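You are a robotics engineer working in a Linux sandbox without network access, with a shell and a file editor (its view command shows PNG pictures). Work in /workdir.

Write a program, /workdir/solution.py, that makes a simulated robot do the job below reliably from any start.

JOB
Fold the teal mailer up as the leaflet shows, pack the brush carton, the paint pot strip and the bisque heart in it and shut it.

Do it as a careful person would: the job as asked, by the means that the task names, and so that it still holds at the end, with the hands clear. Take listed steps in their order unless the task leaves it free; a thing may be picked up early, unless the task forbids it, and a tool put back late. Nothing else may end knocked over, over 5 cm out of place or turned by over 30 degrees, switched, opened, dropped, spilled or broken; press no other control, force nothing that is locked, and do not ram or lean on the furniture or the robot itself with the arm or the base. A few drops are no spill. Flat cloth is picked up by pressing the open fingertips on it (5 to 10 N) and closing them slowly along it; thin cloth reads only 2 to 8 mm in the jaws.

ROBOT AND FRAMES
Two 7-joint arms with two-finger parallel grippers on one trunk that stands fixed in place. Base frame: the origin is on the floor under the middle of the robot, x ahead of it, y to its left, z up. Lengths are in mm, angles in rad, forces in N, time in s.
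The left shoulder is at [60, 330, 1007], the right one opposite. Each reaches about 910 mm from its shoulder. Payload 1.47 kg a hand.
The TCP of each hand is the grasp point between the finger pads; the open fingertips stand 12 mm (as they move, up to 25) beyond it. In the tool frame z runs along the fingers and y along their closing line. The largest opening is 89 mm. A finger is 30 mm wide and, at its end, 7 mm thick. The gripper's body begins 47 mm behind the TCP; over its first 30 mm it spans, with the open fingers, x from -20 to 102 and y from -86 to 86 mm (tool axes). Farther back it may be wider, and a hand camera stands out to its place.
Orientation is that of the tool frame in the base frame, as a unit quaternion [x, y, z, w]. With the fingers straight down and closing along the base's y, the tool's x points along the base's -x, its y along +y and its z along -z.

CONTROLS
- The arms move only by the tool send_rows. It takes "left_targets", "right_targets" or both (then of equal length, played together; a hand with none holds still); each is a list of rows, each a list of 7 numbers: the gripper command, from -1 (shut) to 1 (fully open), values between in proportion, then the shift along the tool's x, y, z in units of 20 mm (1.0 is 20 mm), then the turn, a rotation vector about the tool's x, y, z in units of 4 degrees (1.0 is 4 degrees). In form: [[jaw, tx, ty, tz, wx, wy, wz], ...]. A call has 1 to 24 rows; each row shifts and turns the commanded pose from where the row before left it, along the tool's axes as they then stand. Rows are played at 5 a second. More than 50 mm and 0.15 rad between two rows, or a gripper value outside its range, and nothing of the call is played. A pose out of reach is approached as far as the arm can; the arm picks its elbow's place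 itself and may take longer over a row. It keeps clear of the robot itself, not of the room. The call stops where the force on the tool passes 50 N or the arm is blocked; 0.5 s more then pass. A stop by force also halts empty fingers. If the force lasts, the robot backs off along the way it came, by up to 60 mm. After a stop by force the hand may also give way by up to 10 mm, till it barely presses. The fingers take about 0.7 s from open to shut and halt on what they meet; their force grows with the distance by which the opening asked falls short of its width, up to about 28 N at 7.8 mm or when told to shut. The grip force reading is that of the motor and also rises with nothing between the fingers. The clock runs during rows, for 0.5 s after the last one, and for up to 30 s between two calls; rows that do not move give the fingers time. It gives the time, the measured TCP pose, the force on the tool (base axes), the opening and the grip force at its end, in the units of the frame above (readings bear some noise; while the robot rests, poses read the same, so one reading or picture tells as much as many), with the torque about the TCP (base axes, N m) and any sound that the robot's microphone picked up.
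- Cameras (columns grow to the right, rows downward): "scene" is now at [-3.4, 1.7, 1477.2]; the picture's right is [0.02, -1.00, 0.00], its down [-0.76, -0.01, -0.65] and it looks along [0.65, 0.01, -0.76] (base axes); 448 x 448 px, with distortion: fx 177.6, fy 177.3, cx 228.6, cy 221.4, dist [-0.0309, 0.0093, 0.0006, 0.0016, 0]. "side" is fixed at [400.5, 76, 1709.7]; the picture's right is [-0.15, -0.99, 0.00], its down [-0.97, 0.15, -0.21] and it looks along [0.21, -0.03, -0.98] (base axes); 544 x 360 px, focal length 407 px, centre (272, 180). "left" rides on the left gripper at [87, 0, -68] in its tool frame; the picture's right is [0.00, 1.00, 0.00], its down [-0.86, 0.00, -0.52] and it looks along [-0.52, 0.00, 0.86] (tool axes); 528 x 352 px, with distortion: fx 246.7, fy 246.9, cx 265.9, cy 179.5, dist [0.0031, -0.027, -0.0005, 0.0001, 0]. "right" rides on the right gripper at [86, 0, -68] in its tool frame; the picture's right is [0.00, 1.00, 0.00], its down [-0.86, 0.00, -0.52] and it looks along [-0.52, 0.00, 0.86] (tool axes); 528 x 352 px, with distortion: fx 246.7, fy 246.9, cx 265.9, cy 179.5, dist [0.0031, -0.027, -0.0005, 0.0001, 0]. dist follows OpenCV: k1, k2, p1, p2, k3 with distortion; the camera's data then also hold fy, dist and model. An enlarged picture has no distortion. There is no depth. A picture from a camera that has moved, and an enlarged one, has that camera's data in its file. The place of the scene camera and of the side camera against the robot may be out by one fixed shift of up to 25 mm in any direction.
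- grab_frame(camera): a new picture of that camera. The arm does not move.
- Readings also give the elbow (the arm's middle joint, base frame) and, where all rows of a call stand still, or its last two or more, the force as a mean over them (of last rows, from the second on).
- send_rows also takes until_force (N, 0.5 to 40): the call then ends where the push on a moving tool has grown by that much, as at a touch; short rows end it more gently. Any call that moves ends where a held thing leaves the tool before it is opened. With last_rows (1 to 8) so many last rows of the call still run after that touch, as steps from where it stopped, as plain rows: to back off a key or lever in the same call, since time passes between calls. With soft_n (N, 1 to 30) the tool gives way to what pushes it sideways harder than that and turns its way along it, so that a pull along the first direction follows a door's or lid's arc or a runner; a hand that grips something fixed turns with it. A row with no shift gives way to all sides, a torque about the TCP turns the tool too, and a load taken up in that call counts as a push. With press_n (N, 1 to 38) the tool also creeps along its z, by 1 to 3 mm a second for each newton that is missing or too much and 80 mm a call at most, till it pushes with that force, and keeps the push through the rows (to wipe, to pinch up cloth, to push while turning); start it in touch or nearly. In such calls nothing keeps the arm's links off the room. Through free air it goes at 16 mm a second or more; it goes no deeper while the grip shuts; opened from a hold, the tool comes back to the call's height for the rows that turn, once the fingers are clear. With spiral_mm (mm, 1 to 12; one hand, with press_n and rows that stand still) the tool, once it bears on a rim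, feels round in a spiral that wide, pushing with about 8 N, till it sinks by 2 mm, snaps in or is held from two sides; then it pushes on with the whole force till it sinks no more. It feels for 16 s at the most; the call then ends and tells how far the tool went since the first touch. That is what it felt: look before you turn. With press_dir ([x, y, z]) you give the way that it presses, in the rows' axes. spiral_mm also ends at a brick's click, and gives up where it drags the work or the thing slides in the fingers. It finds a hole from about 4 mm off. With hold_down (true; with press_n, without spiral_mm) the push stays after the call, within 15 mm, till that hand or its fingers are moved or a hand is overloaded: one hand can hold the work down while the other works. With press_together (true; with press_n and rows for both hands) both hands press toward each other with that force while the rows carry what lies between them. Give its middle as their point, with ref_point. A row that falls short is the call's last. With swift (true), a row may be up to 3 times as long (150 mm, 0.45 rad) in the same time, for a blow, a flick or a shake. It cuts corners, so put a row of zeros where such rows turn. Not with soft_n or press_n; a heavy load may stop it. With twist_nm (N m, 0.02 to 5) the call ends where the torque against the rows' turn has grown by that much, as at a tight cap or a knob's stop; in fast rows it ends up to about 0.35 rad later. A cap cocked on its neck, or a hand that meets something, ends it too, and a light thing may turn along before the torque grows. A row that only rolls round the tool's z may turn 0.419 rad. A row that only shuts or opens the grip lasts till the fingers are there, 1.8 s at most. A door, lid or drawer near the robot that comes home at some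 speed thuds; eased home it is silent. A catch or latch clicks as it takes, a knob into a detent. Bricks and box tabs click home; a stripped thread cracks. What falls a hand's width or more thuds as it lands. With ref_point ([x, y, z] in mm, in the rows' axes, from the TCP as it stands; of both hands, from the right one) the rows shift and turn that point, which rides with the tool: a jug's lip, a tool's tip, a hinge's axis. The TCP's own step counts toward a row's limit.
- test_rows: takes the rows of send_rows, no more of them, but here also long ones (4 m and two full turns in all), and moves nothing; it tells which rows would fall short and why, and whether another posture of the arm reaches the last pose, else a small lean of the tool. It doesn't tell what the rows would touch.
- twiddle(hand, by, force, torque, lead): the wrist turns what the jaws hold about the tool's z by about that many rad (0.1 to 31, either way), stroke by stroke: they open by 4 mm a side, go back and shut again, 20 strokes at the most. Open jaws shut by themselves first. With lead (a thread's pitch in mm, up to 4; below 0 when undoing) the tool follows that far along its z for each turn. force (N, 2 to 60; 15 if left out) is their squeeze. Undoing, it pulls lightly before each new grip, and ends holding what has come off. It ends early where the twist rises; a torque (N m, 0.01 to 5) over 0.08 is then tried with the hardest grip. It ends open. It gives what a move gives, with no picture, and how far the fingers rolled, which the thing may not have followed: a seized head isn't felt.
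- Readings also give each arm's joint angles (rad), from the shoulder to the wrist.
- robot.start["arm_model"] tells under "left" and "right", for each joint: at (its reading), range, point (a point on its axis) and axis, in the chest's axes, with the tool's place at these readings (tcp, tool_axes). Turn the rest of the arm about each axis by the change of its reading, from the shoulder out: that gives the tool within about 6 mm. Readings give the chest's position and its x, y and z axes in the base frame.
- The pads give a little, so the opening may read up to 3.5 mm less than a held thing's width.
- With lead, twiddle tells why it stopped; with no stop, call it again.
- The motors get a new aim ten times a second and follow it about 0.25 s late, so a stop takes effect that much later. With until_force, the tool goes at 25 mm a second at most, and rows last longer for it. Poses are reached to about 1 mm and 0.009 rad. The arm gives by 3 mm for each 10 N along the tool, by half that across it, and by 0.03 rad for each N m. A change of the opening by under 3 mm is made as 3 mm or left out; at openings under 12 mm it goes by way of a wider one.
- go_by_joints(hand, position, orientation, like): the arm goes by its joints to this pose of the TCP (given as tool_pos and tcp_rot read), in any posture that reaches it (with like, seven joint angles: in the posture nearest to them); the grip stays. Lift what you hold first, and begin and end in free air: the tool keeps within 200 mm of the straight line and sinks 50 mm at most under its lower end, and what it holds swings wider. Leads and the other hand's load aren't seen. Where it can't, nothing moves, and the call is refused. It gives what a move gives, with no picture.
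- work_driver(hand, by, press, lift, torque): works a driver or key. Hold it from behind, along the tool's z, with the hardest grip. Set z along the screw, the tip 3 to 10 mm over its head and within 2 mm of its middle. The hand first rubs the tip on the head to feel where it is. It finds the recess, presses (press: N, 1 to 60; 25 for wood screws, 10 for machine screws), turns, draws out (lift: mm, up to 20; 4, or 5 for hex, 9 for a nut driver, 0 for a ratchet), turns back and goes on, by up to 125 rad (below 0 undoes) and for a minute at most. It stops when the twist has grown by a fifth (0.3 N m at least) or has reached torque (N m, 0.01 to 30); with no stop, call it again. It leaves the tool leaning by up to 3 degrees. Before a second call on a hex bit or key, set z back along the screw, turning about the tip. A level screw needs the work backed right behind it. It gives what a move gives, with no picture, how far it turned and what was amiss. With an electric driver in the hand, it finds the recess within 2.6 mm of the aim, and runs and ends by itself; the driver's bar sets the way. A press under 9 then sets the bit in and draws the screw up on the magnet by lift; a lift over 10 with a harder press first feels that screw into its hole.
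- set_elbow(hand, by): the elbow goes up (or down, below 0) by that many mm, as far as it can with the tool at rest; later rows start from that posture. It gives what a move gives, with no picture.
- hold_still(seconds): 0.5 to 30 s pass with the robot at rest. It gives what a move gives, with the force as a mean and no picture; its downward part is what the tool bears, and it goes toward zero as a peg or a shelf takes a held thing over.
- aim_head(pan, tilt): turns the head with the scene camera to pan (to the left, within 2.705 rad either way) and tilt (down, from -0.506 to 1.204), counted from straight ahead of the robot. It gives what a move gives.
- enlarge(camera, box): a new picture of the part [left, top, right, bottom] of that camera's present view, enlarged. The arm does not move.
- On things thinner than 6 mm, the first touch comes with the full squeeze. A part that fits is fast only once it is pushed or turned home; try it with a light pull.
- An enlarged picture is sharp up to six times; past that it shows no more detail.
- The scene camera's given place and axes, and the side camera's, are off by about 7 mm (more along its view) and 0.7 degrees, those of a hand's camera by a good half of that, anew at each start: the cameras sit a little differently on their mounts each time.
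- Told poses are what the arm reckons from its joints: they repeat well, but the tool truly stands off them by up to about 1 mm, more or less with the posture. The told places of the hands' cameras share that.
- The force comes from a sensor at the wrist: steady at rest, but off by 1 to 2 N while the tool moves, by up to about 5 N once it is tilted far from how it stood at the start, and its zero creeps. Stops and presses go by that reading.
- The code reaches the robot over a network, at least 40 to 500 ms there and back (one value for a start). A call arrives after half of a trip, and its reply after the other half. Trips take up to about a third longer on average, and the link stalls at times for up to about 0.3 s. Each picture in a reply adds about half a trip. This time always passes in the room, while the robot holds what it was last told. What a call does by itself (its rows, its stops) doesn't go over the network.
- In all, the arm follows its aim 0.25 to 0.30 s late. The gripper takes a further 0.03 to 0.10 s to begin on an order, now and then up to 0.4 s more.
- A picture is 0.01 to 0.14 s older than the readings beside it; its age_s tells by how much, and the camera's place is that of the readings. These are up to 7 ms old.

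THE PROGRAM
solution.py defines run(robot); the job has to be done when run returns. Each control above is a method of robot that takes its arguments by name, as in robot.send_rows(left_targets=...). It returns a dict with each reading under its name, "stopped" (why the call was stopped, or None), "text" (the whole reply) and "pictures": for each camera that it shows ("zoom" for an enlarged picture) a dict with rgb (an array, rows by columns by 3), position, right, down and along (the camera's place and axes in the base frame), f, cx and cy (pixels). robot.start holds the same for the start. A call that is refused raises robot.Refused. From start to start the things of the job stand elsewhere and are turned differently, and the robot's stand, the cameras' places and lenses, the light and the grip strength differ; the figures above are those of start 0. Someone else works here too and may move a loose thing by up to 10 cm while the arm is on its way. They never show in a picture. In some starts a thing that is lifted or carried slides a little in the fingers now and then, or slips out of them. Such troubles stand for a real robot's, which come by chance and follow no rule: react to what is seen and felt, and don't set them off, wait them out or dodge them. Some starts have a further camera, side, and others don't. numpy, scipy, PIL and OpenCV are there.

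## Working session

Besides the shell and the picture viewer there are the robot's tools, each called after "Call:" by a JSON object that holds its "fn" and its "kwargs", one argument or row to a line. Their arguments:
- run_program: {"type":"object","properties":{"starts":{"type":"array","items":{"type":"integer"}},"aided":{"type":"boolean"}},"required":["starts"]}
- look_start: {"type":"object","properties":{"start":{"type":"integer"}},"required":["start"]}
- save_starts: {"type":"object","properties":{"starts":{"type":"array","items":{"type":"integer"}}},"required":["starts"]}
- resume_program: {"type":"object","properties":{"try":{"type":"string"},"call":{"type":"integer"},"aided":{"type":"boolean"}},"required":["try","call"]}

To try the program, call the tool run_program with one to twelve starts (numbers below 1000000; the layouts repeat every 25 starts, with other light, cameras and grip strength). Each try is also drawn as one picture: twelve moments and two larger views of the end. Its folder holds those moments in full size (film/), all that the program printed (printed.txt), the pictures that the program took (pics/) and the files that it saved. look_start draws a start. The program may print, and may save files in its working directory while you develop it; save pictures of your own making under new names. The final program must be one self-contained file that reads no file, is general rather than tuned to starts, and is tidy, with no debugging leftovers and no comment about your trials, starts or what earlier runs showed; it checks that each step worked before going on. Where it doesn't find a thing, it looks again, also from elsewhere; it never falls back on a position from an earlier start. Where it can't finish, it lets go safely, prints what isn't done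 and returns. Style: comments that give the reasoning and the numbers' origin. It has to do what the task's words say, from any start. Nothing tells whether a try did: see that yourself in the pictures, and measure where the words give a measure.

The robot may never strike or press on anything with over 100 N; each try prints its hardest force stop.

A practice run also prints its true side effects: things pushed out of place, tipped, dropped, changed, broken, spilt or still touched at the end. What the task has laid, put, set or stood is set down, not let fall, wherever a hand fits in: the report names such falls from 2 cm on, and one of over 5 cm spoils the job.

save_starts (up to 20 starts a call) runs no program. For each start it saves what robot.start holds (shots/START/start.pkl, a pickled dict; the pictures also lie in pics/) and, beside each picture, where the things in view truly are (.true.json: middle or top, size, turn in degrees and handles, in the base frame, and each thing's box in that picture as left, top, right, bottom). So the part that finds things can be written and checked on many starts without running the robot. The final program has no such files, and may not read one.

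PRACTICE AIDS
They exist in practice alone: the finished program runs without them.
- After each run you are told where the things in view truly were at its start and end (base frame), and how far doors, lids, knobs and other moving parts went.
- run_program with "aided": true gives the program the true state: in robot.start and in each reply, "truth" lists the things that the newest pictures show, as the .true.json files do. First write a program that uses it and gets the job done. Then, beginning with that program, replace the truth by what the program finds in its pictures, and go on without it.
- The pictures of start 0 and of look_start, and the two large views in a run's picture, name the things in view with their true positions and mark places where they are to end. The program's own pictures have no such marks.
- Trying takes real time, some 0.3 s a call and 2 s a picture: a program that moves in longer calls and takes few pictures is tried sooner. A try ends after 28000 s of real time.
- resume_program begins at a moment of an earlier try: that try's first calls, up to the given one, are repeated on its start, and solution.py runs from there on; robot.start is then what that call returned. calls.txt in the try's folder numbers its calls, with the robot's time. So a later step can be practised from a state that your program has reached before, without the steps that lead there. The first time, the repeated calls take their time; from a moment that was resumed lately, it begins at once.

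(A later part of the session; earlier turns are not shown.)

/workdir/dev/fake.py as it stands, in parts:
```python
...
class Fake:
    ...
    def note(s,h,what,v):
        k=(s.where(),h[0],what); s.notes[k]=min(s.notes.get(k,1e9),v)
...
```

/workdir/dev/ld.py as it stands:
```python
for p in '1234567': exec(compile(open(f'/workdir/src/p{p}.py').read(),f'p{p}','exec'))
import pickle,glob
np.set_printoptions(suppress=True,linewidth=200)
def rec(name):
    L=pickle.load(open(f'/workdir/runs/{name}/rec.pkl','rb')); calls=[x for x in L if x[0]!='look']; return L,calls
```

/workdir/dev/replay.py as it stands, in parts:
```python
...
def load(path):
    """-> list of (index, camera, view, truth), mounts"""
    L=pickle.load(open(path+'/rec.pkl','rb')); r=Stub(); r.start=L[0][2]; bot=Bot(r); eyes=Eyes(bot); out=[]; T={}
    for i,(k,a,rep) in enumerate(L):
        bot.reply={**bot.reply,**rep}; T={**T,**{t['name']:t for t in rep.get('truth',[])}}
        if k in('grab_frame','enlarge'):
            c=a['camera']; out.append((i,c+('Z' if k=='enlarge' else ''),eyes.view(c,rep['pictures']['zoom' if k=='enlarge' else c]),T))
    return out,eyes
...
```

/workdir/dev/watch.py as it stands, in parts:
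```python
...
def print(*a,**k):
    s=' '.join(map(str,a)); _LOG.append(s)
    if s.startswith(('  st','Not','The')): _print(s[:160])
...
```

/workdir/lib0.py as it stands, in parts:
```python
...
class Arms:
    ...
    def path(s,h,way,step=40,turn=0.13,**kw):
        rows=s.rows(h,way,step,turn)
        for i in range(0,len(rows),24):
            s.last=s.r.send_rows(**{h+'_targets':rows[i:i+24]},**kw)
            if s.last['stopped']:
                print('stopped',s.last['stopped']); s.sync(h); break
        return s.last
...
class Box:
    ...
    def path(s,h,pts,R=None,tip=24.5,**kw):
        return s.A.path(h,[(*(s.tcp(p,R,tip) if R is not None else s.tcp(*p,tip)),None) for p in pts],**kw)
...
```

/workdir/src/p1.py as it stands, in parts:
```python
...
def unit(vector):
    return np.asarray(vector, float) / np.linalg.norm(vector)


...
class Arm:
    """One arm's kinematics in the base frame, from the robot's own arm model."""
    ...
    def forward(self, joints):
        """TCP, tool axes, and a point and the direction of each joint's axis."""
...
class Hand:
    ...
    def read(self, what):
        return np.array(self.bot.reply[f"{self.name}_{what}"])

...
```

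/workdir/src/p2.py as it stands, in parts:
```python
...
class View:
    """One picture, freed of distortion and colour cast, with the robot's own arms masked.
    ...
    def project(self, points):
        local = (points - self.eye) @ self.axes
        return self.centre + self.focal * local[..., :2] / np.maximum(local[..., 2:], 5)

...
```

```bash
cd /workdir && cat dev/fake.py; cat dev/t_fake.py; ls runs/051_start3/film; grep -n "STOP\|starting\|table" runs/051_start3/log.txt runs/051_start22/log.txt | cut -c1-250
```

```text
"""dev: kinematic stand-in for the robot. exec after the program's source."""
import pickle,sys,inspect
sys.path.insert(0,'/workdir')
import chk
from vis import things as true_things, table as true_table
def lsq_track(arm,j,p,R):
    for _ in range(8):
        t,Q,pts,ax=arm.forward(j); e=np.r_[(p-t)/1000,Rotation.from_matrix(R@Q.T).as_rotvec()]; J=np.vstack([np.cross(ax,t-pts).T/1000,ax.T])
        if np.abs(e).max()<1e-4: break
        d=J.T@np.linalg.solve(J@J.T+1e-5*np.eye(6),e); j=np.clip(j+d*min(1,0.3/np.abs(d).max()),arm.low+0.02,arm.high-0.02); j[3]=max(j[3],0.5)
    return j
import os; TRACE=os.environ.get('TRACE','')
FLATP=grid(Frame(0,0,1.5,0),(-104,240),(-204,204),5).reshape(-1,3); PAN=MAILER.label_at(FLATP); FLATP=FLATP[PAN>=0]; PAN=PAN[PAN>=0]
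class Fake:
    thing=None
    class Refused(Exception): pass
    def __init__(s,n):
        s.start=pickle.load(open(f'/workdir/shots/{n}/start.pkl','rb')); s.T=true_things(n); s.start['truth']=list(s.T.values()); s.edge,s.yc=true_table(n)
        H=('left','right'); s.arm={h:Arm(s.start,h) for h in H}
        s.p={h:np.array(s.start[h+'_tool_pos'],float) for h in H}; s.R={h:Rotation.from_quat(s.start[h+'_tcp_rot']).as_matrix() for h in H}
        s.w={h:88.8 for h in H}; s.j={h:np.array(s.start[h+'_joint angles']) for h in H}; s.t=0; s.n=0; s.notes={}; s.grip=None; s.watch=None
    def rep(s,stop=None):
        s.n+=1; r={'stopped':stop,'text':'heard: click','pictures':{},'time':s.t}
        for h in s.p:
            w=s.grip(h,s.w[h]) if s.grip else s.w[h]
            r.update({h+'_tool_pos':s.p[h].tolist(),h+'_tcp_rot':Rotation.from_matrix(s.R[h]).as_quat().tolist(),h+'_force':[0,0,0],h+'_grip_width':w,h+'_joint angles':list(s.j[h]),h+'_gripper_force':0})
        return r
    def where(s):
        f=sys._getframe(); skip={'post2','rest','where','note','step','send_rows','go_by_joints','call','play','move','go','both','jump','steer','press_on','lift_off','sweep','fly','touch_down','g','<genexpr>','<lambda>','watch'}
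        while f.f_code.co_name in skip: f=f.f_back
        return f'{f.f_code.co_name}:{f.f_lineno}'
    def note(s,h,what,v):
        k=(s.where(),h[0],what); s.notes[k]=min(s.notes.get(k,1e9),v)
    def pts(s,h): return np.vstack(list(chk.hand(s.w[h]).values()))@s.R[h].T+s.p[h]
    def step(s,h):
        a=s.arm[h]; j=s.j[h]; t,_,P,_=a.forward(j); e=np.linalg.norm(t-s.p[h])
        if e>8: s.note(h,'UNREACH',-e)
        m=np.minimum(j-a.low,a.high-j)
        for i in range(7):
            if m[i]<0.2: s.note(h,f'J{i+1}',m[i])
        if j[3]<0.65: s.note(h,'J4straight',j[3])
        if np.linalg.norm(P[5]-P[0])<270: s.note(h,'NEAR',np.linalg.norm(P[5]-P[0]))
        Q=s.pts(h); lo=np.array([s.edge+33,s.yc-470,750]); hi=np.array([s.edge+137,s.yc-400,922])
        d=np.linalg.norm(np.maximum(np.maximum(lo-Q,Q-hi),0),axis=1).min()
        if d<25: s.note(h,'POST',d)
        A=np.linspace(P[3],P[5],12); d=np.linalg.norm(np.maximum(np.maximum(lo-A,A-hi),0),axis=1).min()-50
        if d<25: s.note(h,'ARMPOST',d)
        on=(Q[:,0]>s.edge)&(Q[:,1]<s.yc+320)
        if on.any() and Q[on,2].min()<749: s.note(h,'TABLE',Q[on,2].min()-750) if Q[on,2].min()<747 else None
        o='left' if h=='right' else 'right'
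        if np.linalg.norm(s.p[h]-s.p[o])<330:
            d=chk.cKDTree(s.pts(o)[::5]).query(Q[::5])[0].min()
            if d<20: s.note(h,'HANDS',d)
        job=getattr(s,'job',None)
        if job:
            fn=s.where().split(':')[0]; Qs=Q[::3]
            if any(f.function in('jump','fetch','withdraw','put_in_box','look_in_box','rest') for f in inspect.stack(0)):
                turns,shifts=panel_places(job.box); card=(turns[PAN]@FLATP[...,None])[...,0]+shifts[PAN]
                d=cKDTree(card).query(Qs)[0].min()
                if d<12 and fn not in('put_in_box','put_down','set_down') or d<4: s.note(h,'BOX',d)
            for th,pl in job.places.items():
                if fn in('fetch','withdraw') and th is s.thing: continue
                low=Qs[Qs[:,2]<790]
                if len(low):
                    d=cKDTree(np.vstack([footprint(th,pl)+z*Z for z in(2,9,16)])).query(low)[0].min()
                    if d<12: s.note(h,'ITEM'+th.name[0:2],d)
            d=(s.edge+400-Q[:,0])[(Q[:,1]>s.yc-240)&(Q[:,1]<s.yc+120)&(Q[:,2]<1000)]
            if len(d) and d.min()<15: s.note(h,'LEAF',d.min())
    def send_rows(s,**k):
        rows={h:k[h+'_targets'] for h in s.p if h+'_targets' in k}; N=len(next(iter(rows.values()))); assert 0<N<=24; s.t+=0.7
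        for i in range(N):
            for h in rows:
                r=np.array(rows[h][i]); a=np.radians(np.linalg.norm(r[4:])*4); roll=np.linalg.norm(r[1:6])<1e-3
                assert np.linalg.norm(r[1:4])*20<=50 and a<=(0.419 if roll else 0.15) and abs(r[0])<=1,(r,s.where())
                s.p[h]=s.p[h]+s.R[h]@r[1:4]*20; s.R[h]=s.R[h]@rotation(r[4:],4); s.w[h]=(r[0]+1)*44.4
                s.j[h]=lsq_track(s.arm[h],s.j[h],s.p[h],s.R[h])
            s.t+=0.2
            low=min(s.pts(h)[:,2].min() for h in rows); fn=s.where().split(':')[0]
            if 'until_force' in k and fn not in('fetch','put_down') and (low<750.5 or (i>=0.7*N-1 and fn[:4]!='drag' and fn!='set_down') or (fn=='set_down' and i>=2)): return s.rep(f'stopped in row {i+1}: touch, as was asked')
            for h in rows: s.step(h)
        if TRACE:
            for h in rows:
                if h[0] in TRACE: __builtins__.print(f'{s.where():22s}',h[0],np.round(s.j[h],2),'sw %.0f'%s.arm[h].swivel(s.arm[h].forward(s.j[h])[2])[0],np.round(s.p[h]))
        return s.rep()
    def go_by_joints(s,hand,position,orientation,like):
        h=hand; j0=s.j[h]; sw=any(f.function=='steer' for f in inspect.stack(0)); p0=s.p[h]
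        for j in np.linspace(j0,like,7)[1:]:
            s.j[h]=j; s.p[h],s.R[h]=s.arm[h].forward(j)[:2]; s.step(h)
            d=np.linalg.norm(np.linspace(p0,position,20)-s.p[h],axis=1).min()
            if sw and d>30: s.note(h,'SWING',-d)
        if TRACE and h[0] in TRACE: __builtins__.print(f'{s.where():22s}',h[0],np.round(like,2),'jump',np.round(position))
        s.p[h]=np.array(position); s.R[h]=Rotation.from_quat(orientation).as_matrix(); s.t+=1.5; return s.rep()
    def hold_still(s,seconds): s.t+=seconds; return s.rep()
    def aim_head(s,pan,tilt): return s.rep()
    def grab_frame(s,camera): return {'stopped':None,'text':'','pictures':{camera:s.start['pictures'][camera]}}
    def enlarge(s,camera,box): return {'stopped':None,'text':'','pictures':{'zoom':s.start['pictures'][camera]}}
    def report(s):
        by={}
        for (w,h,what),v in s.notes.items(): by.setdefault(w,[]).append(f'{h}:{what}={v:.2f}' if what[0]=='J' else f'{h}:{what}={v:.0f}')
        return ' | '.join(w+' '+' '.join(v) for w,v in by.items())
"""dev: whole program on the kinematic stand-in, with perfect perception"""
import sys,time,traceback
import faulthandler,os; faulthandler.dump_traceback_later(int(os.environ.get("TO",3000)),exit=True)
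for p in '1234567': exec(compile(open(f'/workdir/src/p{p}.py').read(),f'p{p}','exec'))
exec(open('/workdir/dev/fake.py').read())
def fake_table(F,box):
    t=Table.__new__(Table); t.z=750; t.frame=Frame(0,0,750,0); t.points=grid(t.frame,t.X_RANGE,t.Y_RANGE,t.CELL); xs,ys=t.points[:,0,0],t.points[0,:,1]
    t.front,t.left,t.right=F.edge,F.yc+320,F.yc-374; e,yc=F.edge,F.yc
    t.taken=t.hull([np.array([(e+5,yc-374),(e+150,yc-374),(e+170,yc-600),(e+5,yc-600)]),np.array([(e+405,yc-250),(e+405,yc+130),(1000,yc+150),(1000,yc-270)])])
    t.free=(xs[:,None]>t.front+4)&(ys<t.left-4)&~t.taken
    o=t.points[t.taken&t.grown(~t.taken,4)]; t.obstacles=np.vstack([o+z*Z for z in range(0,201,20)]); return t
def post2(self,pose,swivel,orig=Arm.posture):
    j=orig(self,pose,swivel)
    if j is None and sys._getframe(1).f_code.co_name=="steer": CUR[0].note("l" if self.shoulder[1]>0 else "r","NOPOSTURE",swivel)
    return j
Arm.posture=post2; CUR=[None]
def play(n):
    F=CUR[0]=Fake(n); log=[]; G=globals(); st={'w':None}
    def survey(job):
        m=F.T['teal mailer']; job.box=flat_blank(Frame(*m['centre'][:2],750,wrap(m['yaw']+90))); job.table=fake_table(F,job.box); F.job=job
        job.places={th:Frame(*F.T[th.name]['centre'][:2],750,F.T[th.name]['yaw']) for th in THINGS if th.name in F.T}
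        job.bot.frame=Frame(*frame_of(job.box).to_base([60,0,0]),0)
        for sp in (450,):
            for h in job.hands: h.fly(Pose(-60,190,LOOK_HEIGHT,sp,0,0,OPEN))
    def look(job,expected=()): job.box.update(expected); job.bot.frame=frame_of(job.box)
    Job.survey=survey; Job.look=look; Eyes.grab=lambda s,c:None
    def ft(thing,views,middle,radius): return st['at']
    G['find_thing']=ft
    def carry2(job,thing,plan,orig=G.setdefault('carry0',fetch)):
        F.thing=thing; st['goal']=plan.goal; st['w']=span(thing,plan.grip); st['h']=plan.hand.name; st['at']=job.places[thing]
        log.append(f"{thing.name.split()[-1]}:{plan.hand.name[0]}{plan.grip.turn}/{plan.grip.lean}"+('>box' if sys._getframe(1).f_code.co_name=='put_in_box' else f'>({plan.goal.x-F.edge:.0f},{plan.goal.y-F.yc:.0f})'))
        return orig(job,thing,plan)
    def put2(hand,thing,place,grip,orig=G.setdefault('put0',put_down)):
        orig(hand,thing,place,grip); st['w']=None; st['at']=place
    G['fetch']=carry2; G['put_down']=put2
    F.grip=lambda h,w: max(w,st['w']) if st['w'] and h==st['h'] else max(w,3)
    G['print']=lambda *a:(log.append(' '.join(map(str,a))) if a[0][0] in ' N' else None)
    t=time.time()
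    try: run(F)
    except Exception: traceback.print_exc()
    del G['print']; print(n,f'E{F.edge} yc{F.yc} t={F.t:.0f} cpu={time.time()-t:.0f}',*log,'\n     ',F.report(),flush=True)
for n in map(int,sys.argv[1:]): play(n)
00_0s.png
01_24s.png
02_60s.png
03_86s.png
04_114s.png
05_146s.png
06_188s.png
07_240s.png
08_301s.png
09_374s.png
10_468s.png
11_570s.png
runs/051_start3/log.txt:3:    table 749.5 431 469 -232 {'brush': [743.0, -162.0, 57.0], 'paint': [552.0, 355.0, 63.0], 'bisqu': [542.0, -197.0, 139.0]}
runs/051_start3/log.txt:5:    [21] fetch paint pot strip left Grip(turn=0, lean=0) move_on_table [772.0, 384.0, 750.0, 90.0] z 30
runs/051_start3/log.txt:29:    [245] STOP stopped in row 12 (right hand): the arm was blocked (forearm on something outside); the commanded pose is now the measured one
runs/051_start3/log.txt:30:  starting over, as stopped in row 12 (right hand): the arm was blocked (forearm on something outside); the commanded pose is now the measured one
runs/051_start3/log.txt:33:    [276] STOP stopped in row 12 (right hand): the arm was blocked (forearm on something outside); the commanded pose is now the measured one
runs/051_start3/log.txt:34:  starting over, as stopped in row 12 (right hand): the arm was blocked (forearm on something outside); the commanded pose is now the measured one
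runs/051_start3/log.txt:37:    [307] STOP stopped in row 13 (right hand): the arm was blocked (forearm on something outside); the commanded pose is now the measured one
runs/051_start3/log.txt:38:  starting over, as stopped in row 13 (right hand): the arm was blocked (forearm on something outside); the commanded pose is now the measured one
runs/051_start3/log.txt:41:    [338] STOP stopped in row 12 (right hand): the arm was blocked (forearm on something outside); the commanded pose is now the measured one
runs/051_start3/log.txt:42:  starting over, as stopped in row 12 (right hand): the arm was blocked (forearm on something outside); the commanded pose is now the measured one
runs/051_start3/log.txt:43:    [339] STOP stopped in row 2 (right hand): the arm was blocked (forearm on something outside); the commanded pose is now the measured one
runs/051_start22/log.txt:3:    table 749.8 431 468 -228 {'brush': [720.0, -85.0, -24.0], 'paint': [568.0, 404.0, -124.0], 'bisqu': [538.0, -159.0, 169.0]}
runs/051_start22/log.txt:5:    [21] fetch paint pot strip left Grip(turn=0, lean=0) move_on_table [772.0, 384.0, 750.0, 90.0] z 30
runs/051_start22/log.txt:8:    [52] STOP stopped in row 8 (right hand): the held thing left the tool; the commanded pose is now the measured one
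runs/051_start22/log.txt:11:    [72] STOP stopped in row 3 (left hand): the held thing left the tool; the commanded pose is now the measured one
runs/051_start22/log.txt:32:    [256] STOP stopped in row 12 (right hand): the arm was blocked (forearm on something outside); the commanded pose is now the measured one
runs/051_start22/log.txt:33:  starting over, as stopped in row 12 (right hand): the arm was blocked (forearm on something outside); the commanded pose is now the measured one
runs/051_start22/log.txt:36:    [287] STOP stopped in row 12 (right hand): the arm was blocked (forearm on something outside); the commanded pose is now the measured one
runs/051_start22/log.txt:37:  starting over, as stopped in row 12 (right hand): the arm was blocked (forearm on something outside); the commanded pose is now the measured one
runs/051_start22/log.txt:40:    [318] STOP stopped in row 12 (right hand): the arm was blocked (forearm on something outside); the commanded pose is now the measured one
runs/051_start22/log.txt:41:  starting over, as stopped in row 12 (right hand): the arm was blocked (forearm on something outside); the commanded pose is now the measured one
runs/051_start22/log.txt:44:    [349] STOP stopped in row 12 (right hand): the arm was blocked (forearm on something outside); the commanded pose is now the measured one
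runs/051_start22/log.txt:45:  starting over, as stopped in row 12 (right hand): the arm was blocked (forearm on something outside); the commanded pose is now the measured one
```

View /workdir/runs/051_start3/film/08_301s.png

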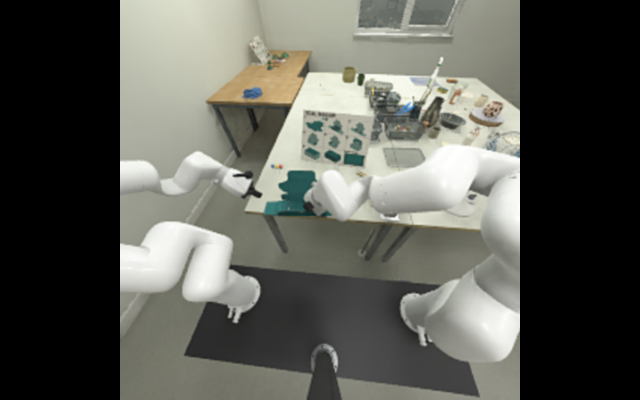

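```bash
cd /workdir && python3 - <<'E'
import json
d=json.load(open('shots/3/pics/000_scene.true.json'))
print(type(d), list(d)[:5] if isinstance(d,dict) else '')
for t in (d['things'] if 'things' in d else d):
    if 'mailer' not in t['name']: print(t)
E
grep -n "^24[3-6]\|^ *24[3-6]" runs/051_start3/calls.txt | cut -c1-200
```

```text
<class 'dict'> ['time_s', 'things']
{'name': 'brush carton', 'centre': [744.0, -162.0, 758.0], 'size': [85.0, 28.0, 16.0], 'yaw': -123.0, 'tilt': 0, 'foot_top_z': [750.0, 766.0]}
{'name': 'paint pot strip', 'centre': [551.0, 357.0, 758.0], 'size': [76.0, 24.0, 16.0], 'yaw': 63.0, 'tilt': 0, 'foot_top_z': [750.0, 766.0], 'box': [150, 257, 164, 266]}
{'name': 'bisque heart', 'centre': [542.0, -198.0, 758.0], 'size': [49.0, 45.0, 16.0], 'yaw': 140.0, 'tilt': 0, 'foot_top_z': [750.0, 766.0], 'box': [269, 261, 279, 271]}
{'name': 'drying fan plug', 'centre': [515.0, -322.0, 865.0], 'size': [36.0, 40.0, 43.0], 'yaw': 0.0, 'tilt': 90, 'foot_top_z': [845.0, 885.0], 'box': [309, 250, 313, 261]}
243:243 408.1 s send_rows
244:244 409.4 s send_rows
245:245 413.0 s send_rows
246:246 414.9 s send_rows
```

```bash
cd /workdir && cat > /tmp/a.py <<'E'
exec(open('/workdir/dev/ld.py').read())
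import sys
from vis import table as true_table
sys.path.insert(0,'/workdir')
for name in ['051_start3','051_start22','051_start0','051_start7','051_start2','051_start24','051_start10','051_start18']:
    L,C=rec(name); n=int(name.split('start')[1]); edge,yc=true_table(n)
    st=pickle.load(open(f'shots/3/start.pkl','rb')) if C[0][0]!='start' else C[0][2]
    arm=Arm(st,'right')
    lo=np.array([edge+33,yc-470,750]); hi=np.array([edge+137,yc-400,922]); out=[]
    for i,(k,a,r) in enumerate(C):
        if 'right_joint angles' in r:
            q=np.array(r['right_joint angles']); tcp,T,P,A=arm.forward(q)
            knee=P[5]+A[4]*((P[3]-P[5])@A[4])
            pts=np.vstack([np.linspace(P[3],knee,5),np.linspace(knee,P[5],20)])
            d=np.linalg.norm(np.maximum(np.maximum(lo-pts,pts-hi),0),axis=1)
            out.append((round(d.min()),i,int(d.argmin()),np.round(pts[d.argmin()]).tolist(),'B' if 'blocked' in (r.get('stopped') or '') else ''))
    print(name,edge,yc,sorted(out)[:7])
E
PYTHONPATH=/workdir python3 /tmp/a.py
```

```text
Traceback (most recent call last):
  File "/tmp/a.py", line 1, in <module>
    exec(open('/workdir/dev/ld.py').read())
    ~~~~^^^^^^^^^^^^^^^^^^^^^^^^^^^^^^^^^^^
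  File "<string>", line 1, in <module>
  File "p1", line 19, in <module>
ModuleNotFoundError: No module named 'cv2'
```

```bash
cd /workdir && sed -i 's/^import sys$/import sys; sys.path.insert(0,"\/workdir")/' /tmp/a.py && python3 /tmp/a.py
```

```text
051_start3 430.0 148.0 [(81, 245, 10, [403.0, -247.0, 977.0], 'B'), (81, 276, 10, [403.0, -247.0, 976.0], 'B'), (83, 338, 10, [403.0, -247.0, 979.0], 'B'), (84, 339, 10, [403.0, -245.0, 979.0], 'B'), (86, 307, 10, [400.0, -242.0, 979.0], 'B'), (93, 244, 9, [394.0, -242.0, 983.0], ''), (93, 275, 9, [394.0, -241.0, 984.0], '')]
051_start22 430.0 148.0 [(83, 349, 11, [397.0, -234.0, 969.0], 'B'), (85, 256, 10, [400.0, -245.0, 978.0], 'B'), (85, 318, 10, [401.0, -247.0, 980.0], 'B'), (86, 287, 10, [400.0, -246.0, 980.0], 'B'), (92, 255, 9, [395.0, -241.0, 983.0], ''), (93, 317, 9, [395.0, -242.0, 985.0], ''), (93, 348, 9, [395.0, -241.0, 985.0], '')]
051_start0 480.0 98.0 [(82, 247, 16, [432.0, -287.0, 912.0], ''), (89, 252, 12, [431.0, -282.0, 951.0], ''), (89, 253, 12, [431.0, -282.0, 951.0], ''), (90, 254, 12, [430.0, -282.0, 951.0], ''), (91, 251, 12, [429.0, -281.0, 951.0], ''), (93, 250, 13, [424.0, -286.0, 942.0], ''), (99, 255, 13, [417.0, -297.0, 943.0], '')]
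051_start7 480.0 98.0 [(82, 238, 16, [432.0, -289.0, 912.0], ''), (88, 243, 12, [431.0, -284.0, 949.0], ''), (88, 244, 12, [431.0, -285.0, 949.0], ''), (90, 242, 12, [430.0, -283.0, 949.0], ''), (90, 245, 12, [430.0, -282.0, 950.0], ''), (93, 241, 13, [424.0, -288.0, 942.0], ''), (99, 246, 13, [417.0, -298.0, 942.0], '')]
051_start2 480.0 98.0 [(54, 377, 24, [624.0, -325.0, 976.0], ''), (55, 378, 24, [624.0, -328.0, 977.0], ''), (73, 376, 24, [617.0, -331.0, 995.0], ''), (80, 379, 24, [623.0, -326.0, 1002.0], ''), (83, 245, 16, [431.0, -291.0, 910.0], ''), (89, 250, 12, [430.0, -285.0, 950.0], ''), (89, 251, 12, [430.0, -285.0, 950.0], '')]
051_start24 480 98 [(87, 218, 16, [427.0, -286.0, 913.0], ''), (92, 223, 12, [429.0, -280.0, 952.0], ''), (92, 224, 12, [429.0, -280.0, 952.0], ''), (93, 222, 12, [428.0, -280.0, 952.0], ''), (93, 225, 12, [428.0, -279.0, 952.0], ''), (96, 221, 13, [422.0, -284.0, 944.0], ''), (102, 226, 13, [414.0, -293.0, 946.0], '')]
051_start10 430.0 -2.0 [(68, 231, 16, [397.0, -384.0, 902.0], ''), (70, 236, 12, [405.0, -376.0, 950.0], ''), (70, 237, 12, [405.0, -376.0, 950.0], ''), (72, 235, 12, [404.0, -375.0, 952.0], ''), (72, 238, 12, [404.0, -373.0, 952.0], ''), (74, 234, 13, [395.0, -381.0, 940.0], ''), (81, 239, 13, [385.0, -390.0, 944.0], '')]
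051_start18 430.0 -52.0 [(82, 229, 13, [383.0, -437.0, 923.0], ''), (87, 234, 10, [400.0, -413.0, 968.0], ''), (88, 235, 10, [400.0, -413.0, 969.0], ''), (89, 232, 11, [390.0, -417.0, 959.0], ''), (89, 233, 10, [400.0, -412.0, 969.0], ''), (89, 236, 10, [400.0, -412.0, 970.0], ''), (94, 237, 11, [381.0, -428.0, 960.0], '')]
```

```bash
cd /workdir && cat > /tmp/a.py <<'E'
exec(open('/workdir/dev/ld.py').read())
import sys; sys.path.insert(0,"/workdir")
from vis import table as true_table
for name in ['051_start3','051_start22','051_start0','051_start10','051_start18']:
    L,C=rec(name); n=int(name.split('start')[1]); edge,yc=true_table(n)
    st=pickle.load(open(f'shots/3/start.pkl','rb')) if C[0][0]!='start' else C[0][2]
    arm=Arm(st,'right')
    G=np.array([(x,y,z) for x in np.linspace(edge+33,edge+137,6) for y in np.linspace(yc-470,yc-400,5) for z in (922,890,860)]); out=[]
    for i,(k,a,r) in enumerate(C):
        if 'right_joint angles' in r:
            q=np.array(r['right_joint angles']); tcp,T,P,A=arm.forward(q)
            u=unit(A[4]*np.sign((P[5]-P[3])@A[4])); knee=P[5]+u*((P[3]-P[5])@u); v=unit(knee-P[3]); w=A[3]
            loc=(G-P[3])@np.array([u,v,w]).T
            # bulge: capsule from elbow+ s*w towards the forearm's middle
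            for s in (1,-1):
                seg=np.linspace([0,0,s*70],[170,77,0],12); d=np.linalg.norm(loc[:,None]-seg,axis=2); j=np.unravel_index(d.argmin(),d.shape)
                out.append((round(d.min()),s,i,np.round(loc[j[0]]).tolist(),'B' if 'blocked' in (r.get('stopped') or '') else ''))
    print(name,edge,yc,*sorted(out)[:7],sep='\n   ')
E
python3 /tmp/a.py
```

```text
051_start3
   430.0
   148.0
   (94, -1, 245, [98.0, 140.0, -52.0], 'B')
   (94, -1, 276, [97.0, 140.0, -51.0], 'B')
   (94, -1, 338, [99.0, 139.0, -54.0], 'B')
   (95, -1, 339, [98.0, 140.0, -56.0], 'B')
   (98, -1, 307, [93.0, 141.0, -58.0], 'B')
   (105, -1, 274, [139.0, 170.0, -39.0], '')
   (105, 1, 274, [139.0, 170.0, -39.0], '')
051_start22
   430.0
   148.0
   (94, -1, 349, [100.0, 140.0, -53.0], 'B')
   (97, -1, 256, [95.0, 142.0, -55.0], 'B')
   (97, -1, 287, [97.0, 142.0, -56.0], 'B')
   (97, -1, 318, [98.0, 142.0, -55.0], 'B')
   (104, -1, 316, [141.0, 167.0, -43.0], '')
   (104, -1, 347, [142.0, 168.0, -43.0], '')
   (104, 1, 316, [141.0, 167.0, -43.0], '')
051_start0
   480.0
   98.0
   (85, -1, 247, [174.0, 161.0, 8.0], '')
   (85, 1, 247, [174.0, 161.0, 8.0], '')
   (98, -1, 250, [140.0, 169.0, -17.0], '')
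   (98, 1, 250, [140.0, 169.0, -17.0], '')
   (100, -1, 252, [124.0, 162.0, -29.0], '')
   (100, -1, 253, [124.0, 162.0, -29.0], '')
   (101, -1, 251, [123.0, 163.0, -30.0], '')
051_start10
   430.0
   -2.0
   (73, -1, 231, [188.0, 140.0, 33.0], '')
   (73, 1, 231, [188.0, 140.0, 33.0], '')
   (80, -1, 234, [140.0, 151.0, -10.0], '')
   (80, 1, 234, [140.0, 151.0, -10.0], '')
   (81, -1, 236, [123.0, 143.0, -25.0], '')
   (81, -1, 237, [123.0, 143.0, -25.0], '')
   (83, -1, 235, [123.0, 144.0, -27.0], '')
051_start18
   430.0
   -52.0
   (84, -1, 229, [151.0, 156.0, 21.0], '')
   (84, 1, 229, [151.0, 156.0, 21.0], '')
   (106, -1, 232, [104.0, 161.0, -30.0], '')
   (106, -1, 235, [87.0, 152.0, -45.0], '')
   (107, -1, 234, [86.0, 152.0, -45.0], '')
   (108, -1, 233, [86.0, 153.0, -46.0], '')
   (108, -1, 236, [86.0, 153.0, -47.0], '')
```

```bash
cd /workdir && python3 - <<'E'
import re
s=open('dev/fake.py').read()
old=s[s.index("        A=np.linspace(P[3],P[5],12)"):s.index("        on=(Q[:,0]>s.edge)")]
new="""        knee=P[5]+AX[4]*((P[3]-P[5])@AX[4]); A=np.vstack([np.linspace(P[3],knee,4),np.linspace(knee,P[5],16)]); rad=np.r_[[88]*4,np.interp(np.linspace(0,1,16),(0,0.3,0.45,1),(88,88,60,50))]
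        d=(np.linalg.norm(np.maximum(np.maximum(lo-A,A-hi),0),axis=1)-rad).min()
        if d<25: s.note(h,'ARMPOST',d)
"""
s=s.replace(old,new).replace("t,_,P,_=a.forward(j)","t,_,P,AX=a.forward(j)")
open('dev/fake.py','w').write(s)
E
export OMP_NUM_THREADS=1 OPENBLAS_NUM_THREADS=1
(TO=300 python3 dev/t_fake.py 3 10 > /tmp/f1.txt 2>&1 &) ; TO=300 python3 dev/t_fake.py 0 18 2>&1; sleep 3; cat /tmp/f1.txt; TRACE=r python3 dev/t_fake.py 3 | grep -E "come_low|_ear" | tail -32
```

```text
0 E480.0 yc98.0 t=719 cpu=13 carton:r90/0>(76,-290) strip:l270/-12>(316,214) carton:r90/12>box strip:l270/-12>(76,238) strip:l90/12>box heart:r0/12>box 
      fold_back_ear:388 r:ARMPOST=15 | fold_back_ear:389 r:ARMPOST=17 | fold_back_ear:390 r:ARMPOST=23 | fold_back_ear:392 r:ARMPOST=14 | fold_back_ear:393 r:ARMPOST=9 | fold_back_ear:394 r:ARMPOST=8 | fold_back_ear:396 r:ARMPOST=9 | fold_back_ear:397 r:ARMPOST=11
18 E430.0 yc-52.0 t=733 cpu=99 strip:l0/-12>(366,268) carton:r90/12>box strip:l0/-12>(294,268) strip:l90/12>box heart:r0/12>box 
      come_low:363 r:NEAR=268 | fold_front_ear:373 r:ARMPOST=25 | fold_front_ear:375 r:ARMPOST=25 | fold_back_ear:388 r:ARMPOST=8 | fold_back_ear:389 r:ARMPOST=9 | fold_back_ear:390 r:ARMPOST=14 | fold_back_ear:392 r:ARMPOST=4 | fold_back_ear:393 r:ARMPOST=4 | fold_back_ear:394 r:ARMPOST=3 | fold_back_ear:396 r:ARMPOST=5 | fold_back_ear:397 r:ARMPOST=4 | fold_back_ear:398 r:ARMPOST=20 | fold_side_wall:422 r:NEAR=266 | fold_side_wall:424 r:NEAR=261 | fold_side_wall:425 r:NEAR=254 | fold_side_wall:427 r:NEAR=264
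3 E430.0 yc148.0 t=678 cpu=11 strip:l0/0>(342,236) carton:r270/12>box strip:l90/12>box heart:r315/24>(126,-124) heart:l0/12>box 
      lift_front_wall:270 l:J7=0.19 | come_low:364 r:ARMPOST=13 | fold_front_ear:372 r:ARMPOST=3 | fold_front_ear:373 r:ARMPOST=-9 | fold_front_ear:375 r:ARMPOST=-9 | fold_front_ear:376 r:ARMPOST=-3 | fold_back_ear:388 r:ARMPOST=-29 | fold_back_ear:389 r:ARMPOST=-27 | fold_back_ear:390 r:ARMPOST=-17 | fold_back_ear:392 r:ARMPOST=-24 | fold_back_ear:393 r:ARMPOST=-26 | fold_back_ear:394 r:ARMPOST=-27 | fold_back_ear:396 r:ARMPOST=-26 | fold_back_ear:397 r:ARMPOST=-25 | fold_back_ear:398 r:ARMPOST=-16 | fetch:191 l:J7=0.16 | fetch:192 l:J7=0.16 | fetch:217 l:J7=0.20 | shut_lid:94 l:NOPOSTURE=0
10 E430.0 yc-2.0 t=674 cpu=13 strip:l0/-12>(54,-262) carton:r270/12>box strip:r90/12>box heart:r0/12>box 
      drag_by_notches:149 l:J7=0.15 | drag_by_notches:151 l:J7=0.18 | come_low:363 r:NEAR=268 | fold_front_ear:373 r:ARMPOST=9 | fold_front_ear:375 r:ARMPOST=9 | fold_back_ear:388 r:ARMPOST=8 | fold_back_ear:389 r:ARMPOST=10 | fold_back_ear:390 r:ARMPOST=12 | fold_back_ear:392 r:ARMPOST=-0 | fold_back_ear:393 r:ARMPOST=-8 | fold_back_ear:394 r:ARMPOST=-9 | fold_back_ear:396 r:ARMPOST=-8 | fold_back_ear:397 r:ARMPOST=-5 | fold_back_ear:398 r:ARMPOST=20 | fold_side_wall:422 r:NEAR=266 | fold_side_wall:424 r:NEAR=261 | fold_side_wall:425 r:NEAR=254 | fold_side_wall:427 r:NEAR=264
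come_low:362           r [-0.47  0.72  1.06  2.01  0.28  0.43 -1.45] sw 35 [550.  27. 877.]
come_low:363           r [-0.59  0.83  1.22  2.24  0.18  0.03 -1.33] jump [522.  41. 872.]
come_low:363           r [-0.57  0.97  1.23  2.4   0.04 -0.36 -1.19] jump [495.  55. 866.]
come_low:363           r [-0.47  1.14  1.17  2.48 -0.08 -0.74 -1.12] jump [468.  70. 859.]
come_low:363           r [-0.47  1.14  1.17  2.48 -0.08 -0.74 -1.12] sw 60 [468.  70. 859.]
come_low:364           r [-0.35  1.33  1.05  2.33 -0.17 -0.77 -1.18] sw 66 [479.  92. 799.]
fold_front_ear:372     r [-0.14  1.4   1.04  2.22 -0.11 -0.88 -1.2 ] sw 68 [448. 147. 780.]
fold_front_ear:373     r [-0.07  1.42  1.05  1.95 -0.1  -0.68 -1.18] sw 66 [516. 183. 780.]
fold_front_ear:375     r [-0.21  1.4   1.04  2.15 -0.15 -0.74 -1.19] sw 67 [494. 134. 780.]
fold_front_ear:376     r [-0.35  1.33  1.05  2.33 -0.17 -0.76 -1.18] sw 66 [479.  92. 799.]
come_low:364           r [-0.35  1.33  1.05  2.33 -0.17 -0.76 -1.18] sw 66 [479.  92. 799.]
fold_back_ear:388      r [-0.4   1.44  1.06  2.   -0.29 -0.44 -1.17] sw 68 [589.  78. 780.]
fold_back_ear:389      r [-0.33  1.4   1.04  2.11 -0.24 -0.6  -1.17] sw 67 [540. 100. 780.]
fold_back_ear:390      r [-0.27  1.41  1.04  2.06 -0.21 -0.61 -1.17] sw 66 [538. 120. 780.]
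fold_back_ear:392      r [-0.25  1.43  1.05  1.96 -0.21 -0.53 -1.16] sw 66 [566. 126. 780.]
fold_back_ear:393      r [-0.19  1.44  1.05  1.88 -0.19 -0.52 -1.16] sw 66 [573. 146. 780.]
fold_back_ear:394      r [-0.19  1.44  1.05  1.88 -0.19 -0.51 -1.16] sw 66 [576. 146. 780.]
fold_back_ear:396      r [-0.18  1.44  1.05  1.88 -0.19 -0.52 -1.16] sw 66 [573. 146. 780.]
fold_back_ear:397      r [-0.29  1.41  1.05  2.03 -0.22 -0.56 -1.16] sw 67 [553. 114. 780.]
fold_back_ear:398      r [-0.35  1.32  1.05  2.33 -0.18 -0.77 -1.17] sw 65 [479.  92. 799.]
      lift_front_wall:270 l:J7=0.19 | come_low:364 r:ARMPOST=13 | fold_front_ear:372 r:ARMPOST=3 | fold_front_ear:373 r:ARMPOST=-9 | fold_front_ear:375 r:ARMPOST=-9 | fold_front_ear:376 r:ARMPOST=-3 | fold_back_ear:388 r:ARMPOST=-29 | fold_back_ear:389 r:ARMPOST=-27 | fold_back_ear:390 r:ARMPOST=-17 | fold_back_ear:392 r:ARMPOST=-24 | fold_back_ear:393 r:ARMPOST=-26 | fold_back_ear:394 r:ARMPOST=-27 | fold_back_ear:396 r:ARMPOST=-26 | fold_back_ear:397 r:ARMPOST=-25 | fold_back_ear:398 r:ARMPOST=-16 | fetch:191 l:J7=0.16 | fetch:192 l:J7=0.16 | fetch:217 l:J7=0.20 | shut_lid:94 l:NOPOSTURE=0
```

```bash
cd /workdir && export OMP_NUM_THREADS=1 OPENBLAS_NUM_THREADS=1; cp src/p5.py /tmp/p5.bak; for sw in 45 35; do sed -i "s/hand.steer([^,]*, LOW._replace(y=170, z=100))/hand.steer(60 if hand is job.left else $sw, LOW._replace(y=170, z=100))/" src/p5.py; echo "== $sw"; (TO=300 python3 dev/t_fake.py 10 0 > /tmp/f1.txt 2>&1 &); TRACE=r python3 dev/t_fake.py 3 | grep -E "come_low|_ear" | tail -23 | awk 'NR<=4 || NR==7 || NR==8 || NR==12|| NR==17 || NR>=22'; sleep 12; cat /tmp/f1.txt; done
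```

```text
== 45
come_low:362           r [-0.47  0.72  1.06  2.01  0.28  0.43 -1.45] sw 35 [550.  27. 877.]
come_low:363           r [-0.6   0.84  1.22  2.24  0.09  0.03 -1.25] jump [522.  41. 872.]
come_low:363           r [-0.55  0.92  1.15  2.4  -0.19 -0.36 -0.96] jump [495.  55. 866.]
come_low:363           r [-0.35  0.95  0.97  2.46 -0.32 -0.77 -0.75] jump [468.  70. 859.]
fold_front_ear:372     r [-0.    1.22  0.85  2.21 -0.23 -0.91 -0.87] sw 52 [448. 147. 780.]
fold_front_ear:373     r [ 0.04  1.29  0.86  1.93 -0.26 -0.7  -0.84] sw 52 [516. 183. 780.]
fold_back_ear:388      r [-0.32  1.34  0.91  1.95 -0.58 -0.49 -0.77] sw 57 [589.  78. 780.]
fold_back_ear:394      r [-0.1   1.33  0.88  1.84 -0.43 -0.54 -0.78] sw 54 [576. 146. 780.]
10 E430.0 yc-2.0 t=674 cpu=13 strip:l0/-12>(54,-262) carton:r270/12>box strip:r90/12>box heart:r0/12>box 
      drag_by_notches:149 l:J7=0.15 | drag_by_notches:151 l:J7=0.18 | fold_back_ear:388 r:ARMPOST=-3 | fold_back_ear:389 r:ARMPOST=-2 | fold_back_ear:390 r:ARMPOST=11 | fold_back_ear:392 r:ARMPOST=-3 | fold_back_ear:393 r:ARMPOST=-4 | fold_back_ear:394 r:ARMPOST=-6 | fold_back_ear:396 r:ARMPOST=-4 | fold_back_ear:397 r:ARMPOST=-3 | fold_back_ear:398 r:ARMPOST=13 | fold_side_wall:424 r:NEAR=261 | fold_side_wall:425 r:NEAR=254 | fold_side_wall:427 r:NEAR=264
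== 35
come_low:362           r [-0.47  0.72  1.06  2.01  0.28  0.43 -1.45] sw 35 [550.  27. 877.]
come_low:363           r [-0.6   0.85  1.21  2.24  0.03  0.03 -1.2 ] jump [522.  41. 872.]
come_low:363           r [-0.53  0.89  1.09  2.39 -0.35 -0.37 -0.8 ] jump [495.  55. 866.]
come_low:363           r [-0.22  0.84  0.81  2.44 -0.45 -0.82 -0.53] jump [468.  70. 859.]
fold_front_ear:372     r [ 0.1   1.13  0.72  2.2  -0.29 -0.94 -0.68] sw 42 [448. 147. 780.]
fold_front_ear:373     r [ 0.12  1.21  0.73  1.91 -0.35 -0.73 -0.64] sw 43 [516. 183. 780.]
fold_back_ear:388      r [-0.24  1.26  0.78  1.91 -0.75 -0.55 -0.5 ] sw 47 [589.  78. 780.]
fold_back_ear:394      r [-0.03  1.26  0.75  1.81 -0.56 -0.58 -0.55] sw 45 [576. 146. 780.]
10 E430.0 yc-2.0 t=674 cpu=16 strip:l0/-12>(54,-262) carton:r270/12>box strip:r90/12>box heart:r0/12>box 
      drag_by_notches:149 l:J7=0.15 | drag_by_notches:151 l:J7=0.18 | fold_back_ear:388 r:ARMPOST=-20 | fold_back_ear:389 r:ARMPOST=-12 | fold_back_ear:390 r:ARMPOST=15 | fold_back_ear:392 r:ARMPOST=1 | fold_back_ear:393 r:ARMPOST=1 | fold_back_ear:394 r:ARMPOST=0 | fold_back_ear:396 r:ARMPOST=3 | fold_back_ear:397 r:ARMPOST=3 | fold_back_ear:398 r:ARMPOST=13 | fold_side_wall:424 r:NEAR=261 | fold_side_wall:425 r:NEAR=254 | fold_side_wall:427 r:NEAR=264
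0 E480.0 yc98.0 t=719 cpu=16 carton:r90/0>(76,-290) strip:l270/-12>(316,214) carton:r90/12>box strip:l270/-12>(76,238) strip:l90/12>box heart:r0/12>box 
      fold_back_ear:388 r:ARMPOST=10 | fold_back_ear:389 r:ARMPOST=13 | fold_back_ear:392 r:ARMPOST=16 | fold_back_ear:393 r:ARMPOST=14 | fold_back_ear:394 r:ARMPOST=13 | fold_back_ear:396 r:ARMPOST=15 | fold_back_ear:397 r:ARMPOST=15
```

```bash
cd /workdir && cat > /tmp/a.py <<'E'
exec(open('/workdir/dev/ld.py').read())
L,C=rec('051_start3')
edge,yc=430,148
lo=np.array([edge+33,yc-470,750]); hi=np.array([edge+137,yc-400,922])
cs=np.array(list(itertools.product(*zip(lo,hi))),float)
ims=[]
for i,(k,a,r) in enumerate(C[:22]):
    for cam,p in r.get('pictures',{}).items():
        if cam in('right','zoom') and 'rgb' in p:
            v=View(p,np.zeros(6),np.zeros((0,4))); im=np.uint8(np.clip(v.rgb*200,0,255)); px=v.project(cs)
            c=px.mean(0)
            if not(-30<c[0]<v.size[0]+30 and -30<c[1]<v.size[1]+30): continue
            S=4; M=np.array([[S,0,250-S*c[0]],[0,S,250-S*c[1]]],float) if np.ptp(px,axis=0).max()<120 else np.array([[2,0,250-2*c[0]],[0,2,250-2*c[1]]],float)
            im=cv2.warpAffine(im,M,(500,500)); q=np.int32(px@M[:,:2].T+M[:,2])
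            for a_,b_ in itertools.combinations(range(8),2):
                if (cs[a_]!=cs[b_]).sum()==1: cv2.line(im,tuple(q[a_]),tuple(q[b_]),(255,0,0),1)
            cv2.putText(im,f'{i} {cam}',(5,20),0,0.6,(255,255,0),1); ims.append(im)
print(len(ims))
ims=ims[:6]+[np.zeros((500,500,3),np.uint8)]*(6-len(ims[:6]))
cv2.imwrite('/workdir/v/post.png',np.vstack([np.hstack(ims[:3]),np.hstack(ims[3:])])[...,::-1])
E
python3 /tmp/a.py
```

```text
4
```

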